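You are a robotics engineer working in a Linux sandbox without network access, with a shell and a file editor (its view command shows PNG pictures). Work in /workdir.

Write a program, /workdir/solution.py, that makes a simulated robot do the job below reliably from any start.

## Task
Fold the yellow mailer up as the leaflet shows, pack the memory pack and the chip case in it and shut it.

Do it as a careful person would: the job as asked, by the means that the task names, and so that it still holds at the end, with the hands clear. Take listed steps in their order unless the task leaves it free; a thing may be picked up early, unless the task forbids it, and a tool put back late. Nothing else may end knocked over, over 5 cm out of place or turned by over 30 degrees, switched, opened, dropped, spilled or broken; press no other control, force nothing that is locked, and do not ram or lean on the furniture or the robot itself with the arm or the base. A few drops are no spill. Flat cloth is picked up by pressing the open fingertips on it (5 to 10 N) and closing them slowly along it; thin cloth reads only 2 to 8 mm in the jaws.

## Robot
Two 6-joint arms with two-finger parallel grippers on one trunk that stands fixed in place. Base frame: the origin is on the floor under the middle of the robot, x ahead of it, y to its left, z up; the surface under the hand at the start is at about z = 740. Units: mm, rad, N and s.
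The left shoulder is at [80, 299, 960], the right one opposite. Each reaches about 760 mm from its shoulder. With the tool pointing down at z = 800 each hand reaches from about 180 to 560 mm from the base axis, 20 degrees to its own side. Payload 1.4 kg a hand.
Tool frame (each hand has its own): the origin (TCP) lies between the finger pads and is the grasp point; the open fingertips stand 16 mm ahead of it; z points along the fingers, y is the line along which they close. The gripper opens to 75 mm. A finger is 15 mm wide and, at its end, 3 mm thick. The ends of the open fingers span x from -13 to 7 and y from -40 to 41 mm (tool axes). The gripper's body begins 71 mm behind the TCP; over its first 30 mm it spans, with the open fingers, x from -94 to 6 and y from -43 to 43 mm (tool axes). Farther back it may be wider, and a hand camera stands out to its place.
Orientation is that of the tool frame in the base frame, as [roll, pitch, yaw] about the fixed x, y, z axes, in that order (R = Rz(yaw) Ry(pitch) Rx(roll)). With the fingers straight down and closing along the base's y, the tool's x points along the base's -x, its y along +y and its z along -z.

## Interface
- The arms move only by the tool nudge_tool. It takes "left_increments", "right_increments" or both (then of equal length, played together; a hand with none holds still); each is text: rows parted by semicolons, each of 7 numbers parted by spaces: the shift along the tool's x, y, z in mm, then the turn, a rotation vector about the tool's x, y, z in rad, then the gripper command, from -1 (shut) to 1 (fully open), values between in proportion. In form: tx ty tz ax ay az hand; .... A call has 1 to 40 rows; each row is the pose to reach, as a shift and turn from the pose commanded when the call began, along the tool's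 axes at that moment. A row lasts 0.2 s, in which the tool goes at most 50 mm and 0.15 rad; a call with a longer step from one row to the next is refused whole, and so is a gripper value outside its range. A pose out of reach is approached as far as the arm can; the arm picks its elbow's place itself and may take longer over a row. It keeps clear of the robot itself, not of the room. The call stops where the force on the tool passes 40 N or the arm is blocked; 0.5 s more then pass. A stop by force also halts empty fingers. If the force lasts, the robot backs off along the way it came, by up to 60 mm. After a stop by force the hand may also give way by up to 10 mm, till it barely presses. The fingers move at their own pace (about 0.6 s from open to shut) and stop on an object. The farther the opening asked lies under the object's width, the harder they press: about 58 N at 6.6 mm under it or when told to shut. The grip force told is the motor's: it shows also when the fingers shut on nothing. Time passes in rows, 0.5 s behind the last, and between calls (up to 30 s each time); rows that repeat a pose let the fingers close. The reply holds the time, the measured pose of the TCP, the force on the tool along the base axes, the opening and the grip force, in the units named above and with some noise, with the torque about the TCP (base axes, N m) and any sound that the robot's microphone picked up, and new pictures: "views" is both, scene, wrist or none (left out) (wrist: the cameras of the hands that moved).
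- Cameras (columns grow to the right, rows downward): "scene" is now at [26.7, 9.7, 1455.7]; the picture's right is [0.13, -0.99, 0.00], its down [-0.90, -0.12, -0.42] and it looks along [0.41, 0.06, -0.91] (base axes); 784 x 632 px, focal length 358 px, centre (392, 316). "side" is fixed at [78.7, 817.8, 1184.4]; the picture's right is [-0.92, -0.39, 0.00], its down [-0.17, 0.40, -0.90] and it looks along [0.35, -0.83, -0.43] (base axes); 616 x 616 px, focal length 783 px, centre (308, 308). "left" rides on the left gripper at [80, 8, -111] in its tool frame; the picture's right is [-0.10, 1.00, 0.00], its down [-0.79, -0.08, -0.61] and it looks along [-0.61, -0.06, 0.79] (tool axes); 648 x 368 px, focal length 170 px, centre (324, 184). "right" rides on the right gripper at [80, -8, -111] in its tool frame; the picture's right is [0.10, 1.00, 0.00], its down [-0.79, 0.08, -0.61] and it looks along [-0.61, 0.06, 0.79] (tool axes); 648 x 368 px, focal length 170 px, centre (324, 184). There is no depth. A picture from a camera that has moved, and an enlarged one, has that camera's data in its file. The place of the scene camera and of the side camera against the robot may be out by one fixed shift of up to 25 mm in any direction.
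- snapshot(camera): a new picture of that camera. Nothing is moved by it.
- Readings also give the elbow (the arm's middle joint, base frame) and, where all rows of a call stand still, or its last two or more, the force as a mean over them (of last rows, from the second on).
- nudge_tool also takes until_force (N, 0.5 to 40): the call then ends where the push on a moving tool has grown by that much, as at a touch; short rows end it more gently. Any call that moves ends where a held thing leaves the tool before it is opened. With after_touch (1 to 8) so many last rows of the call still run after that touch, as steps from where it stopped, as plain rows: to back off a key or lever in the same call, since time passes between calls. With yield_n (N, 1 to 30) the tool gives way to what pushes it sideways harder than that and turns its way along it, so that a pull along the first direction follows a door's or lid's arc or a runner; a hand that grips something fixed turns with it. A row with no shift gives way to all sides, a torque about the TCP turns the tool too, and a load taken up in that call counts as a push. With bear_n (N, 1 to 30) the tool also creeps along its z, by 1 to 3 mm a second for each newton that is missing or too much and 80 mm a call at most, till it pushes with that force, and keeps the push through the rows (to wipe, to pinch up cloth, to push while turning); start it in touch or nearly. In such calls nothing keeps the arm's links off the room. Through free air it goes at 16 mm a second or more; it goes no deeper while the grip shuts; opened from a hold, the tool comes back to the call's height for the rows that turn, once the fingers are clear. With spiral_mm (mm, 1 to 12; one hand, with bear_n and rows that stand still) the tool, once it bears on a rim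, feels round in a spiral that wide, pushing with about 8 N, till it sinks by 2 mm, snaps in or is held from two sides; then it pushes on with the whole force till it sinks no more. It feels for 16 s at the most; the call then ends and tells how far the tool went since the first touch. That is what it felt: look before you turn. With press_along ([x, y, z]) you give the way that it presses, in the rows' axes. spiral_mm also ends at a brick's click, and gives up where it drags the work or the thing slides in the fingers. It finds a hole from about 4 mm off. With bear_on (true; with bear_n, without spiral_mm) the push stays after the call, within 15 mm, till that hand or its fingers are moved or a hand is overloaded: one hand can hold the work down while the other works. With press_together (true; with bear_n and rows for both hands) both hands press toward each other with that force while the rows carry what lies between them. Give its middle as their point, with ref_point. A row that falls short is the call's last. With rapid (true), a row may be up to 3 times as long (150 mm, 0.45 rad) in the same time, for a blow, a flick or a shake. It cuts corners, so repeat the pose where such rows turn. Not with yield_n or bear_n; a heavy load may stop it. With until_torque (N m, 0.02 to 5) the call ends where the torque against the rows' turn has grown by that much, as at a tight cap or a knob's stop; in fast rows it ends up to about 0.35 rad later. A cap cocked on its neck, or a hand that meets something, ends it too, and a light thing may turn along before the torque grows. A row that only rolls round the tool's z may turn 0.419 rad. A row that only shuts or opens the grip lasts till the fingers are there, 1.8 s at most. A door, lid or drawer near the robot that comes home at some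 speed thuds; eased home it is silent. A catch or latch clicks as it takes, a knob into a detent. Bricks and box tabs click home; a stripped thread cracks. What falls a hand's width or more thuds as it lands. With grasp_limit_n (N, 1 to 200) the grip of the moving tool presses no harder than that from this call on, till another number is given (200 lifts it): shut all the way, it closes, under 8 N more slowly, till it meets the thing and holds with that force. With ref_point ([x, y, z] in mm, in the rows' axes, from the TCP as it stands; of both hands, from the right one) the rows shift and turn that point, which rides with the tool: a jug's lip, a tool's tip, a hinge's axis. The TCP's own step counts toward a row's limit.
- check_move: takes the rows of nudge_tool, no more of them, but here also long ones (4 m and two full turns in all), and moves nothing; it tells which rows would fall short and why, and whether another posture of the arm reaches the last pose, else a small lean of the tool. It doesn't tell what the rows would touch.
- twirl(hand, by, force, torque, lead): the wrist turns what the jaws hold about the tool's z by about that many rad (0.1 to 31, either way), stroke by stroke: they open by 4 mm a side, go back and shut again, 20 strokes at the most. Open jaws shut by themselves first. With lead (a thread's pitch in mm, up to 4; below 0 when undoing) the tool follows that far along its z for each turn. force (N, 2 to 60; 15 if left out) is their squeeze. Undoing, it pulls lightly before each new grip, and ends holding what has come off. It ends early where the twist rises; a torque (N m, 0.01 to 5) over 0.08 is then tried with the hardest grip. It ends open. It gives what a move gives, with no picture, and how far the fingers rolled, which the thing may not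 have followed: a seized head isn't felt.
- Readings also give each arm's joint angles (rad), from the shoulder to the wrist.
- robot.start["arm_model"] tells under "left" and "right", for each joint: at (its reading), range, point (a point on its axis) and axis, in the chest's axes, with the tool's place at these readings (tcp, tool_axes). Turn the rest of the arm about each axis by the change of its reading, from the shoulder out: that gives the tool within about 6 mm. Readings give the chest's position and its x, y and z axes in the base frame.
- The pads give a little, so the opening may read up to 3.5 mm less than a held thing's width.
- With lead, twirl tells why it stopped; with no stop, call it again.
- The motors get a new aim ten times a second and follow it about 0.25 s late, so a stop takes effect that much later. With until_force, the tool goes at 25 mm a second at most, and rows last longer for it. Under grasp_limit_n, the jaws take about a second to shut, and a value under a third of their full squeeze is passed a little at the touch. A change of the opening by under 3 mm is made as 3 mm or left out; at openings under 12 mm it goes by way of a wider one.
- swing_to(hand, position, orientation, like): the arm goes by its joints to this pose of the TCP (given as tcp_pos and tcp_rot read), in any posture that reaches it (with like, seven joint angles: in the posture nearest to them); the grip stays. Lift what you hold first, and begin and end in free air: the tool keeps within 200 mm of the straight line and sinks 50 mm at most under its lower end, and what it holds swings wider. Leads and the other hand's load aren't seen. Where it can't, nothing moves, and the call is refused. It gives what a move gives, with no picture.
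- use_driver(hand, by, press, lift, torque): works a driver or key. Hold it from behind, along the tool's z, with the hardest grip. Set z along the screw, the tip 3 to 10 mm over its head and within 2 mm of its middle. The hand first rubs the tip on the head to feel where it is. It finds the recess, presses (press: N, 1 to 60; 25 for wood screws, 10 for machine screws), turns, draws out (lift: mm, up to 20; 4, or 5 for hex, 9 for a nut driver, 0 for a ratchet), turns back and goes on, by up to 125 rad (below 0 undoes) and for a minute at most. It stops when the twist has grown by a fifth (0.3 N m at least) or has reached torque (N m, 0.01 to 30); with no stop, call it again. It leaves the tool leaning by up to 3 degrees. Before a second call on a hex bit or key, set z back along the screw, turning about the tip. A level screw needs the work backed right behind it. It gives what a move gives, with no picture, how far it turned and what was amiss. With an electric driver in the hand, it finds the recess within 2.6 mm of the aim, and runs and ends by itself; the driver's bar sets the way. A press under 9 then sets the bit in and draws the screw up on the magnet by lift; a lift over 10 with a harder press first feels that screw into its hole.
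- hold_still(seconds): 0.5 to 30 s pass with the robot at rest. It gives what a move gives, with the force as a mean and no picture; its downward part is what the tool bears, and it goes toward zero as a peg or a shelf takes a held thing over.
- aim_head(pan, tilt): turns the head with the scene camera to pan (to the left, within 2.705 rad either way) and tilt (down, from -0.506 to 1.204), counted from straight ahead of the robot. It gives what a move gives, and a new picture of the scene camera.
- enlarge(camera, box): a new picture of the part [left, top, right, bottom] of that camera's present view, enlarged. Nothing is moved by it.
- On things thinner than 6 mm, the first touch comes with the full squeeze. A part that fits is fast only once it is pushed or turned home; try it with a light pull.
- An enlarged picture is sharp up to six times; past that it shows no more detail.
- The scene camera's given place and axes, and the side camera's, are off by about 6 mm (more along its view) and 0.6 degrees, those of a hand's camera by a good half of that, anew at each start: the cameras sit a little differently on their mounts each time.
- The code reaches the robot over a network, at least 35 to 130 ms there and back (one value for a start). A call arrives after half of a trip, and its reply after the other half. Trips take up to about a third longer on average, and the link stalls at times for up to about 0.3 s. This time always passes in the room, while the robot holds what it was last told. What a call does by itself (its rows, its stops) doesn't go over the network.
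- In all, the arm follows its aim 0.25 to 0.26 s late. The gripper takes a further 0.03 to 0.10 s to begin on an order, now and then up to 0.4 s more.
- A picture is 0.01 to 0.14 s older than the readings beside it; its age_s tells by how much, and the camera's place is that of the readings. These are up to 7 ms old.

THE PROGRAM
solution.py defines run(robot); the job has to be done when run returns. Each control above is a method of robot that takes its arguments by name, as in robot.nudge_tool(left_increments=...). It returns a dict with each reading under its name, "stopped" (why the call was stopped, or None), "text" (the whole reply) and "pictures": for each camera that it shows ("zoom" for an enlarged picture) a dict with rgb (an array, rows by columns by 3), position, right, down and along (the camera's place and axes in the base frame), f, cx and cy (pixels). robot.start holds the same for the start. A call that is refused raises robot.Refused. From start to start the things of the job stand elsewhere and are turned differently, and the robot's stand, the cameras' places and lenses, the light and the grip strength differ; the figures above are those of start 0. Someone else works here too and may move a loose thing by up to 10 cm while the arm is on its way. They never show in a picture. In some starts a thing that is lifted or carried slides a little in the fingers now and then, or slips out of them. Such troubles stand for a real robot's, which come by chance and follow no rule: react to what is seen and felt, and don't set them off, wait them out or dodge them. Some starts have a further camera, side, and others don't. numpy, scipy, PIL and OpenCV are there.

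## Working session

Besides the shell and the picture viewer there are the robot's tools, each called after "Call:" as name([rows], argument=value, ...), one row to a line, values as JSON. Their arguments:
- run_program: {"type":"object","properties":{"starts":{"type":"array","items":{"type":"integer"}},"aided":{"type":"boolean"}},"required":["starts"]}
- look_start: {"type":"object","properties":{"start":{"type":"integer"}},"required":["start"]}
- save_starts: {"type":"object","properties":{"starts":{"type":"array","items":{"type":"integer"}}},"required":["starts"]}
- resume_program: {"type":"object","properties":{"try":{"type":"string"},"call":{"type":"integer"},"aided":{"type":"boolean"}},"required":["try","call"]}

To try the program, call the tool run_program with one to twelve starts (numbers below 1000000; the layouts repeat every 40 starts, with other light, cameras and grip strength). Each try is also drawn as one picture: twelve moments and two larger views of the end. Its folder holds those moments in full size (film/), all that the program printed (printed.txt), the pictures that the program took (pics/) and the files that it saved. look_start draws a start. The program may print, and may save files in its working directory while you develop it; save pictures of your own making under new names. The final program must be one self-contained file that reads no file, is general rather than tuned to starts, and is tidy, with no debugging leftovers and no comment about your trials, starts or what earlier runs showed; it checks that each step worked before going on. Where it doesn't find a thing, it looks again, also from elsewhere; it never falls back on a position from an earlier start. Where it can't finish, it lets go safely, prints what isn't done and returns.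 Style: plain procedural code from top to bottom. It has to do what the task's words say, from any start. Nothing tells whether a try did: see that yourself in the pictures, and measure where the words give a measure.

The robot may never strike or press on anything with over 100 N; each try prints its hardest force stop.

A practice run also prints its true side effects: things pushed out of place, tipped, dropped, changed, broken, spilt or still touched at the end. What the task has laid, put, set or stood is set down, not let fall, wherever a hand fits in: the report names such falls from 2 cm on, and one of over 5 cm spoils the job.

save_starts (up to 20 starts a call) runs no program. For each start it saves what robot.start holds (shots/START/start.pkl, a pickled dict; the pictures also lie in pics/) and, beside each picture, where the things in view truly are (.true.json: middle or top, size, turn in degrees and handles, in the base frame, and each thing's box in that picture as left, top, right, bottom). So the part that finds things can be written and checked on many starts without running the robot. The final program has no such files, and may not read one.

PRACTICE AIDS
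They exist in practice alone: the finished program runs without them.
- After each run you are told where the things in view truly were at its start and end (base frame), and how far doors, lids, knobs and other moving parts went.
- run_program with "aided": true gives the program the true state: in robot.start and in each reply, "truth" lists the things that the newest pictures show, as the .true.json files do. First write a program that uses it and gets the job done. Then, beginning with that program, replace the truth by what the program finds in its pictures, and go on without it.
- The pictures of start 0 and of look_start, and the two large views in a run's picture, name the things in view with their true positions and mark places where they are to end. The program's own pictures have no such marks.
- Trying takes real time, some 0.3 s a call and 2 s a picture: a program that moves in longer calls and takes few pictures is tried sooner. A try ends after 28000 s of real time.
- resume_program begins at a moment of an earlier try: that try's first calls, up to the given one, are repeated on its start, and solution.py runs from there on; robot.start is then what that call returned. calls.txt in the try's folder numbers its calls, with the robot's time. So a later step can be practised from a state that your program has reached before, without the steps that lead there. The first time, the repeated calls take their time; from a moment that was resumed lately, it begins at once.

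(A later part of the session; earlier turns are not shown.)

```bash
cd /workdir; wc -l src/*.py; cat src/a_base.py src/b_model.py
```

```text
  352 src/a_base.py
  139 src/b_model.py
  103 src/c_vision.py
  228 src/d_look.py
   89 src/e_cal.py
  606 src/f_steps.py
  148 src/g_run.py
 1665 total
"""Fold the yellow mailer, pack the memory pack and the chip case in it and shut it.

The flat blank serves as the target on which the cameras and the soft arms are calibrated. It is then slid in front
of the robot and folded crease by crease, each one far enough to stay. After every step a model of the mailer is
fitted to a picture, and a step that has not worked is done again.
"""

import re
from collections import namedtuple

import cv2
import numpy as np
from scipy.ndimage import map_coordinates
from scipy.optimize import least_squares
from scipy.spatial.transform import Rotation

HANDS = ("left", "right")
OTHER = dict(left="right", right="left")
SIDE = dict(left=-1, right=1)
TABLE_Z = 740.0
CARD = 2.8
# Per item: its size, the mix of log colours by which it stands out and the least contrast that this has to give;
# the hand that takes it, that hand's lean and its place along the item; its place, turn and tilt in the mailer.
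ITEMS = {
    "memory pack": dict(size=(120, 36, 16), tint=(1, -1.5, 0.5), contrast=0.035,
                        hand="left", lean=15, along=5, place=(0, 7, 1.4), turn=180, tilt=16),
    "chip case": dict(size=(72, 48, 17), tint=(-1, 0, 0), contrast=0.2,
                      hand="right", lean=30, along=10, place=(0, 6, 17.4), turn=-90, tilt=0)}

arms = {}    # per hand: kinematics, calibration and the state of its command
world = {}   # the robot, the scene camera and what is known of the mailer


class Trouble(Exception):
    """A step did not go as planned."""


# ---------------------------------------------------------------- geometry

def unit(v):
    return np.asarray(v, float) / np.linalg.norm(v)


def pose(position, rotation=np.eye(3)):
    T = np.eye(4)
    T[:3, :3] = rotation
    T[:3, 3] = position
    return T


def spin(rotation_vector):
    return cv2.Rodrigues(np.asarray(rotation_vector, float))[0]


def rotvec(rotation):
    return Rotation.from_matrix(rotation).as_rotvec()


def twist(x):
    return pose(x[:3], spin(x[3:6]))


def about(point, axis, angle):
    R = spin(np.asarray(axis, float) * angle)
    return pose(point - R @ point, R)


def flat_pose(x, y, yaw, height=CARD / 2):
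    return twist([x, y, TABLE_Z + height, 0, 0, np.radians(yaw)])


def yaw_of(T):
    return np.degrees(np.arctan2(T[1, 0], T[0, 0]))


def inverse(T):
    return pose(-T[:3, :3].T @ T[:3, 3], T[:3, :3].T)


def carry(T, points):
    return np.asarray(points, float) @ T[:3, :3].T + T[:3, 3]


def difference(A, B):
    """The shift and turn that lead from B to A."""
    return np.r_[A[:3, 3] - B[:3, 3], rotvec(A[:3, :3] @ B[:3, :3].T)]


def close(A, B, distance, degrees):
    d = difference(A, B)
    return np.linalg.norm(d[:3]) < distance and np.linalg.norm(d[3:]) < np.radians(degrees)


def blend(A, B, t):
    d = difference(B, A) * t
    return pose(A[:3, 3] + d[:3], spin(d[3:]) @ A[:3, :3])


# ---------------------------------------------------------------- arms
# A hand's pose is that of the end of its fingertips, with the tool's axes.
# A stance is such a pose, the push to give there (force and moment) and the opening of the jaws.

Stance = namedtuple("Stance", "pose push jaws")

JOINTS = [0, 1, 3, 4, 5, 6]
TIP = pose([0.5, 0, 16])
USUAL_POSTURE = np.array([0.3, 0.6, 1.5, 0.8, 1.57, 0.0])
NO_PUSH = np.zeros(6)
OPEN = 75.0
# A joint moves only while its command leads it by its friction, and gives under load like a spring.
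FRICTION = np.array([7.0, 16.5, 16.0, 15.0, 14.5, 14.0]) / 1000
FRICTION_AT_REACH = np.array([0.0, 15.0, 0.0, 0.0, 0.0, 0.0]) / 1000
SAG = np.array([0.0, -3.2, -3.2, -0.6, -1.0, 0.5]) / 1000
STIFFNESS = np.array([80.0, 80.0, 80.0, 10.0, 10.0, 10.0]) * 1000
MOST_TRIM = np.array([0.04, 0.04, 0.04, 0.12, 0.12, 0.05])


def joint_chain(arm, q):
    """The TCP's pose at these joint angles, and its Jacobian."""
    T = np.eye(4)
    axes, points = [], []
    for axis, point, angle in zip(arm["axes"], arm["points"], q - arm["at"]):
        axes.append(T[:3, :3] @ axis)
        points.append(carry(T, point))
        T = T @ about(point, axis, angle)
    T = T @ arm["tcp"]
    return T, np.vstack([np.cross(axes, T[:3, 3] - points).T, np.transpose(axes)])


def solve_chain(arm, T, q):
    """Joint angles near q that put the TCP at T, or None."""
    weight = np.array([1, 1, 1, 300, 300, 300])
    for _ in range(60):
        now, jacobian = joint_chain(arm, q)
        error = difference(T, now) * weight
        if np.abs(error).max() < 0.02:
            return q
        jacobian = jacobian * weight[:, None]
        step = np.linalg.solve(jacobian.T @ jacobian + 4 * np.eye(6), jacobian.T @ error)
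        q = q + step * min(1, 0.3 / np.abs(step).max())
    return None


def tip_at(arm, q):
    """Where the fingertips truly are at these joint readings."""
    return arm["base"] @ joint_chain(arm, q + arm["offsets"])[0] @ TIP


def joints_for(arm, T, q=USUAL_POSTURE):
    """The joint readings near q at which the fingertips truly are at T, or None out of reach."""
    q = solve_chain(arm, inverse(arm["base"]) @ T @ inverse(TIP), q + arm["offsets"])
    if q is None:
        return None
    q = q - arm["offsets"]
    if np.any(q < arm["range"][:, 0] + 0.04) or np.any(q > arm["range"][:, 1] - 0.04) or q[2] < 0.3:
        return None
    return q


def tip(hand):
    return tip_at(arms[hand], arms[hand]["q"])


def aim(hand):
    """The stance that the hand was last sent to, without its push."""
    return Stance(tip_at(arms[hand], arms[hand]["goal"]), NO_PUSH, arms[hand]["jaws"])


def take_readings(reply):
    for hand, arm in arms.items():
        read = pose(reply[hand + "_tcp_pos"], Rotation.from_euler("xyz", reply[hand + "_tcp_rot"]).as_matrix())
        rough = np.array(reply[hand + "_joint angles"])[JOINTS]
        q = solve_chain(arm, read, rough)
        arm.update(q=rough if q is None else q, gap=reply[hand + "_finger_gap"])
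    world["clicks"] += len(re.findall(r"heard:.*click", reply["text"]))
    return reply


def relax(*hands):
    """Take the place where a hand has got to as its goal."""
    for hand in hands:
        arms[hand].update(goal=arms[hand]["q"], slack=np.zeros(6), trim=np.zeros(6))


def set_up_arms(robot):
    start = robot.start
    world.update(robot=robot, clicks=0, packed={})
    chest = pose(start["chest position"], Rotation.from_matrix(np.transpose(start["chest axes"])).as_matrix())
    for hand, side in SIDE.items():
        model = start["arm_model"][hand]
        camera_axes = [[0.098 * side, -0.787, -0.609], [0.995, 0.077 * side, 0.06 * side], [0, -0.612, 0.791]]
        bracket = inverse(TIP) @ pose([80.4, -7.8 * side, -111], Rotation.from_matrix(camera_axes).as_matrix())
        arms[hand] = dict(
            axes=np.array([chest[:3, :3] @ unit(model["axis"][j]) for j in JOINTS]),
            points=carry(chest, model["point"])[JOINTS],
            at=np.array(model["at"])[JOINTS],
            range=np.array(model["range"])[JOINTS],
            tcp=chest @ pose(model["tcp"], Rotation.from_matrix(np.transpose(model["tool_axes"])).as_matrix()),
            bracket=bracket, mount=bracket, base=np.eye(4), offsets=np.zeros(6), sightings=[], touches=[],
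            push=NO_PUSH, jaws=OPEN)
    take_readings(start)
    relax(*HANDS)
    for arm in arms.values():
        arm["command"] = np.r_[arm["q"], 1]


def renew_commands():
    """Rows count from the commanded pose, which a stop leaves uncertain; this sets it anew. For free air only."""
    for hand, arm in arms.items():
        T = joint_chain(arm, arm["command"][:6])[0]
        take_readings(world["robot"].swing_to(
            hand=hand, position=T[:3, 3].tolist(), orientation=Rotation.from_matrix(T[:3, :3]).as_euler("xyz").tolist(),
            like=np.insert(arm["q"], 2, 0).tolist()))


def commanded_step(hand, start, end):
    return inverse(joint_chain(arms[hand], start[:6])[0]) @ joint_chain(arms[hand], end[:6])[0]


def in_short_steps(rows):
    """These rows (per hand, six joint angles and the gripper command), with more put in where steps are long."""
    last, short = {hand: arms[hand]["command"] for hand in rows[0]}, []
    for row in rows:
        steps = [commanded_step(hand, last[hand], row[hand]) for hand in row]
        size = max(max(np.linalg.norm(T[:3, 3]) / 46, np.linalg.norm(rotvec(T[:3, :3])) / 0.14) for T in steps)
        parts = int(size) + 1
        for k in range(1, parts + 1):
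            short.append({hand: last[hand] + (row[hand] - last[hand]) * k / parts for hand in row})
        last = row
    return short


def send(rows, options):
    """Send rows to the robot in as few calls as it takes."""
    while rows:
        rows = in_short_steps(rows)
        texts, taken = {hand: [] for hand in rows[0]}, 0
        for row in rows[:40]:
            moves = {hand: commanded_step(hand, arms[hand]["command"], row[hand]) for hand in row}
            if any(np.linalg.norm(rotvec(T[:3, :3])) > 2.4 for T in moves.values()):
                break
            for hand, T in moves.items():
                texts[hand].append(" ".join("%.5f" % x for x in (*T[:3, 3], *rotvec(T[:3, :3]), row[hand][6])))
            taken += 1
        increments = {hand + "_increments": ";".join(text) for hand, text in texts.items()}
        reply = take_readings(world["robot"].nudge_tool(**increments, **options))
        if not reply["stopped"] and "out of reach" not in reply["text"]:
            for hand, command in rows[taken - 1].items():
                arms[hand]["command"] = command
            rows = rows[taken:]
            continue
        # A stop sets the command of both arms back to where they are.
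        standing = {hand: arm["command"] for hand, arm in arms.items()}
        let_go = re.search(r"row (\d+).*held thing left", reply["text"])
        done = min(int(let_go[1]) if let_go else 0, len(rows) - 1)
        for hand, arm in arms.items():
            arm["command"] = np.r_[arm["q"], rows[done].get(hand, standing[hand])[6]]
        if not let_go:
            relax(*HANDS)
            for arm in arms.values():
                arm["push"] = NO_PUSH
            raise Trouble("the arms were stopped (%s)" % (reply["stopped"] or "out of reach"))
        rows = [{**standing, **row} for row in rows[done:]]


def play(paths, repeats=1, **options):
    """Run joint paths (per hand, one entry a row), leading each joint by its friction and by the push wanted."""
    rows = [{} for _ in range(max(len(path) for path in paths.values()) + repeats)]
    for hand, path in paths.items():
        arm = arms[hand]
        for row, (q, push, jaws) in zip(rows, path + [path[-1]] * len(rows)):
            arm.update(slack=np.clip(arm["slack"] + (q - arm["goal"]) / 0.002, -1, 1), goal=q, push=push, jaws=jaws)
            T, jacobian = joint_chain(arm, q + arm["offsets"])
            torque = jacobian.T @ np.r_[push[:3], push[3:] + np.cross(T[:3, :3] @ TIP[:3, 3], push[:3])]
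            friction = (FRICTION + FRICTION_AT_REACH * np.sin(q[1])) * arm["slack"]
            row[hand] = np.r_[q + SAG + arm["trim"] + friction + torque / STIFFNESS, 2 * jaws / OPEN - 1]
    send(rows, options)


def reachable_joints(hand, T, q=USUAL_POSTURE):
    q = joints_for(arms[hand], T, q)
    if q is None:
        raise Trouble("the %s hand cannot reach %s" % (hand, np.round(T[:3, 3])))
    return q


def straight(hand, way, speed):
    """The joint path that takes a hand straight through these stances at this speed (mm/s)."""
    q, path = arms[hand]["goal"], []
    last = aim(hand)._replace(push=arms[hand]["push"])
    for step in way:
        d, more_push = difference(step.pose, last.pose), step.push - last.push
        length = max(np.linalg.norm(d[:3]), 150 * np.linalg.norm(d[3:]), 2 * np.linalg.norm(more_push[:3]))
        count = int(length / (0.2 * speed)) + 1
        for t in np.arange(1, count + 1) / count:
            q = reachable_joints(hand, blend(last.pose, step.pose, t), q)
            path.append((q, last.push + more_push * t, last.jaws + (step.jaws - last.jaws) * t))
        last = step
    return path


def move(ways, speed=120):
    """Move one hand or both, each through its list of stances."""
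    play({hand: straight(hand, way, speed) for hand, way in ways.items()})


def go(hand, way, speed=120):
    move({hand: way}, speed)


def swing(stances):
    """Move one hand or both to a stance by the joints; for free air only."""
    paths = {}
    for hand, target in stances.items():
        start, end = arms[hand]["goal"], reachable_joints(hand, target.pose)
        count = int(np.max(np.abs(end - start) / [0.09, 0.09, 0.11, 0.13, 0.13, 0.13])) + 2
        paths[hand] = [(q, NO_PUSH, target.jaws) for q in np.linspace(start, end, count + 1)[1:]]
    play(paths)


def follow(ways, speed=60):
    """Go through stances one by one, making up for what the load holds a hand back."""
    for steps in zip(*ways.values()):
        move({hand: [step] for hand, step in zip(ways, steps)}, speed)
        for hand in ways:
            arm = arms[hand]
            arm["trim"] = np.clip(arm["trim"] + 0.7 * (arm["goal"] - arm["q"]), -MOST_TRIM, MOST_TRIM)


def drop_trim(hand):
    arms[hand]["trim"] = np.zeros(6)


def settle(hand):
    """Bring a hand that is in free air exactly to where it was sent."""
    arm = arms[hand]
    for _ in range(4):
        if close(aim(hand).pose, tip(hand), 0.8, 5):
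            return
        error = arm["goal"] - arm["q"]
        back = (error * arm["slack"] < 0.001) & (np.abs(error) > 0.0015)
        arm["trim"] = np.where(back, 0.5 * error, arm["trim"] + error)
        arm["slack"] = np.where(back, 0.85 * np.sign(error), arm["slack"])
        play({hand: [(arm["goal"], NO_PUSH, arm["jaws"])]})


def grip(hand, jaws, force=200):
    play({hand: [(arms[hand]["goal"], arms[hand]["push"], jaws)]}, repeats=3, grasp_limit_n=force)


def wait(seconds):
    take_readings(world["robot"].hold_still(seconds=seconds))


# ---------------------------------------------------------------- the mailer
# Mailer frame: origin in the middle of the floor, u to the right, v toward the lid, z up.

def both_halves(half):
    return half + [(-u, v) for u, v in half[::-1]]


def mailer_panels():
    """Each panel's parent, a point of its crease, the way it leads off from there and its flat outline."""
    panels = {
        "floor": (None, None, None, both_halves([(90.8, -51.5), (90.8, 51.5)])),
        "front": ("floor", (0, -51.5), (0, -1),
                  both_halves([(0, -101), (7, -103.5), (10, -110.3), (87.5, -110.3), (87.5, -51.5)])),
        "back": ("floor", (0, 51.5), (0, 1), both_halves([(87.5, 51.5), (87.5, 110.6)])),
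        "lid": ("back", (0, 110.6), (0, 1), both_halves([(79.2, 110.6), (79.2, 210.4)])),
        "tuck": ("lid", (0, 210.4), (0, 1),
                 both_halves([(74.7, 210.4), (74.7, 240.6), (72.6, 250.2), (63.9, 259.3), (53.7, 262.2)]))}
    ear = [(87.5, 54.5), (130.3, 54.5), (134.4, 58.6), (134.4, 92.3), (109.5, 106.6), (87.5, 108.3)]
    flaps = {
        "front ear": ("front", 87.5, [(u, -v) for u, v in ear[::-1]]),
        "back ear": ("back", 87.5, ear),
        "wing": ("lid", 79.2, [(79.2, 112.8), (87.9, 114.1), (97.1, 118.1), (107.5, 126.2), (118, 138), (129, 154.5),
                               (129, 185.4), (79.2, 202.9)]),
        "outer": ("floor", 90.8, [(90.8, -52.9), (149.8, -52.9), (149.8, 52.9), (90.8, 52.9)]),
        "top": ("outer", 149.8, [(149.8, -49), (156.5, -49), (156.5, 49), (149.8, 49)]),
        "inner": ("top", 156.5, [(156.5, -49), (212.9, -45.8), (212.9, -10), (216.5, -9), (216.5, 9), (212.9, 10),
                                 (212.9, 45.8), (156.5, 49)])}
    for hand, side in zip(HANDS, (-1, 1)):
        for name, (parent, u, outline) in flaps.items():
            panels[hand + " " + name] = (parent if parent in panels else hand + " " + parent, (side * u, 0), (side, 0),
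                                         [(side * u, v) for u, v in outline[::side]])
    return panels


PANELS = mailer_panels()


def panel_poses(folds):
    """What carries each panel from the flat blank to its place at these folds (degrees), in the mailer frame."""
    poses = {}
    for name, (parent, point, way, _) in PANELS.items():
        poses[name] = np.eye(4) if parent is None else poses[parent] @ about(
            np.array([*point, 0.0]), [way[1], -way[0], 0], np.radians(folds[name]))
    return poses


def free_edges():
    """Points along the free edges of the flat blank, and the way that each edge runs with the card on its left."""
    runs = [
        [(10, -110.3), (87.5, -110.3)],
        [(87.5, -108.3), (109.5, -106.6), (134.4, -92.3), (134.4, -58.6), (130.3, -54.5)],
        [(134, -52.9), (149.8, -52.9)], [(149.8, -49), (212.9, -45.8), (212.9, -10.5)],
        [(212.9, 10.5), (212.9, 45.8), (149.8, 49)], [(149.8, 52.9), (134, 52.9)],
        [(130.3, 54.5), (134.4, 58.6), (134.4, 92.3), (109.5, 106.6), (87.5, 108.3)],
        [(80, 112.8), (87.9, 114.1), (97.1, 118.1), (107.5, 126.2), (118, 138), (129, 154.5), (129, 185.4),
         (80, 202.9)],
        [(74.7, 210.4), (74.7, 240.6), (72.6, 250.2), (63.9, 259.3), (53.7, 262.2), (0, 262.2)],
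        [(81.6, -10.8), (81.6, 10.8), (86.2, 10.8), (86.2, -10.8), (81.6, -10.8)]]
    points, tangents = [], []
    for corners in runs:
        for a, b in zip(np.array(corners), np.array(corners[1:])):
            count = max(1, int(np.linalg.norm(b - a) / 4))
            for side in (1, -1):
                for t in (np.arange(count) + 0.5) / count:
                    points.append([*((a + t * (b - a)) * [side, 1]), CARD / 2])
                    tangents.append([*(unit(b - a) * [1, side]), 0])
    return np.array(points), np.array(tangents)


BLANK_POINTS, BLANK_TANGENTS = free_edges()


# ---------------------------------------------------------------- stances
# Stances are written in the mailer frame as for the right hand, and mirrored for the left.

U, V, UP = np.eye(3)
FRONT_CREASE, BACK_CREASE, SIDE_CREASE = -51.5 * V, 51.5 * V, 90.8 * U
WORK = flat_pose(380, 0, -90)       # where the mailer is folded
ASKEW = flat_pose(380, 0, -43)      # where both hands have room for the first fold


def ray(way, angle):
    """The level direction way, raised by this angle (degrees)."""
    return way * np.cos(np.radians(angle)) + UP * np.sin(np.radians(angle))


def bearing(angle):
    return U * np.cos(np.radians(angle)) + V * np.sin(np.radians(angle))


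def leaning(lean, toward, camera):
    """The axes of a hand that leans from upright toward one bearing, with its camera toward another."""
    z = -ray(bearing(toward), 90 - lean)
    y = unit(np.cross(z, bearing(camera)))
    return np.c_[np.cross(y, z), y, z]


def stance(hand, point, axes, push=(0, 0, 0), jaws=0, finger=0, lever=(0, 0, 0), frame=None):
    """With finger 1 or -1 that finger is on the point, not the middle; the push acts lever away from there."""
    frame = world["box"] if frame is None else frame
    pad = finger * jaws / 2 * axes[:, 1]
    T, force, moment = pose(point - pad, axes), np.array(push, float), np.cross(pad + lever, push)
    if hand == "left":
        T = np.diag([-1, 1, 1, 1]) @ T @ np.diag([1, -1, 1, 1])
        force, moment = force * [-1, 1, 1], moment * [1, -1, -1]
    return Stance(frame @ T, np.r_[frame[:3, :3] @ force, frame[:3, :3] @ moment], jaws)


def moved(hand, start, *shifts):
    """Stances without push that lie by these shifts off another."""
    shifts = [world["box"][:3, :3] @ (np.array(shift, float) * [SIDE[hand], 1, 1]) for shift in shifts]
    return [Stance(pose(shift) @ start.pose, NO_PUSH, start.jaws) for shift in shifts]


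def drawn_back(start, distance):
    """The stance without push that lies this far back along the fingers."""
    return Stance(start.pose @ pose([0, 0, -distance]), NO_PUSH, start.jaws)


def rest(*hands):
    """Swing hands out to the sides, clear of the scene camera's view."""
    swing({hand: stance(hand, [385, -150, 190], leaning(0, 0, -90), frame=WORK) for hand in hands})


def approach(hand, target, *shifts):
    """Come from rest toward a stance, by way of places that lie by these shifts off it."""
    first, *others = moved(hand, target, *shifts)
    swing({hand: first})
    if others:
        go(hand, others)


def leave(hand, *shifts):
    """Stop pushing and go back to rest, by way of places that lie by these shifts off the present one."""
    drop_trim(hand)
    go(hand, moved(hand, aim(hand), (0, 0, 0), *shifts))
    rest(hand)
```

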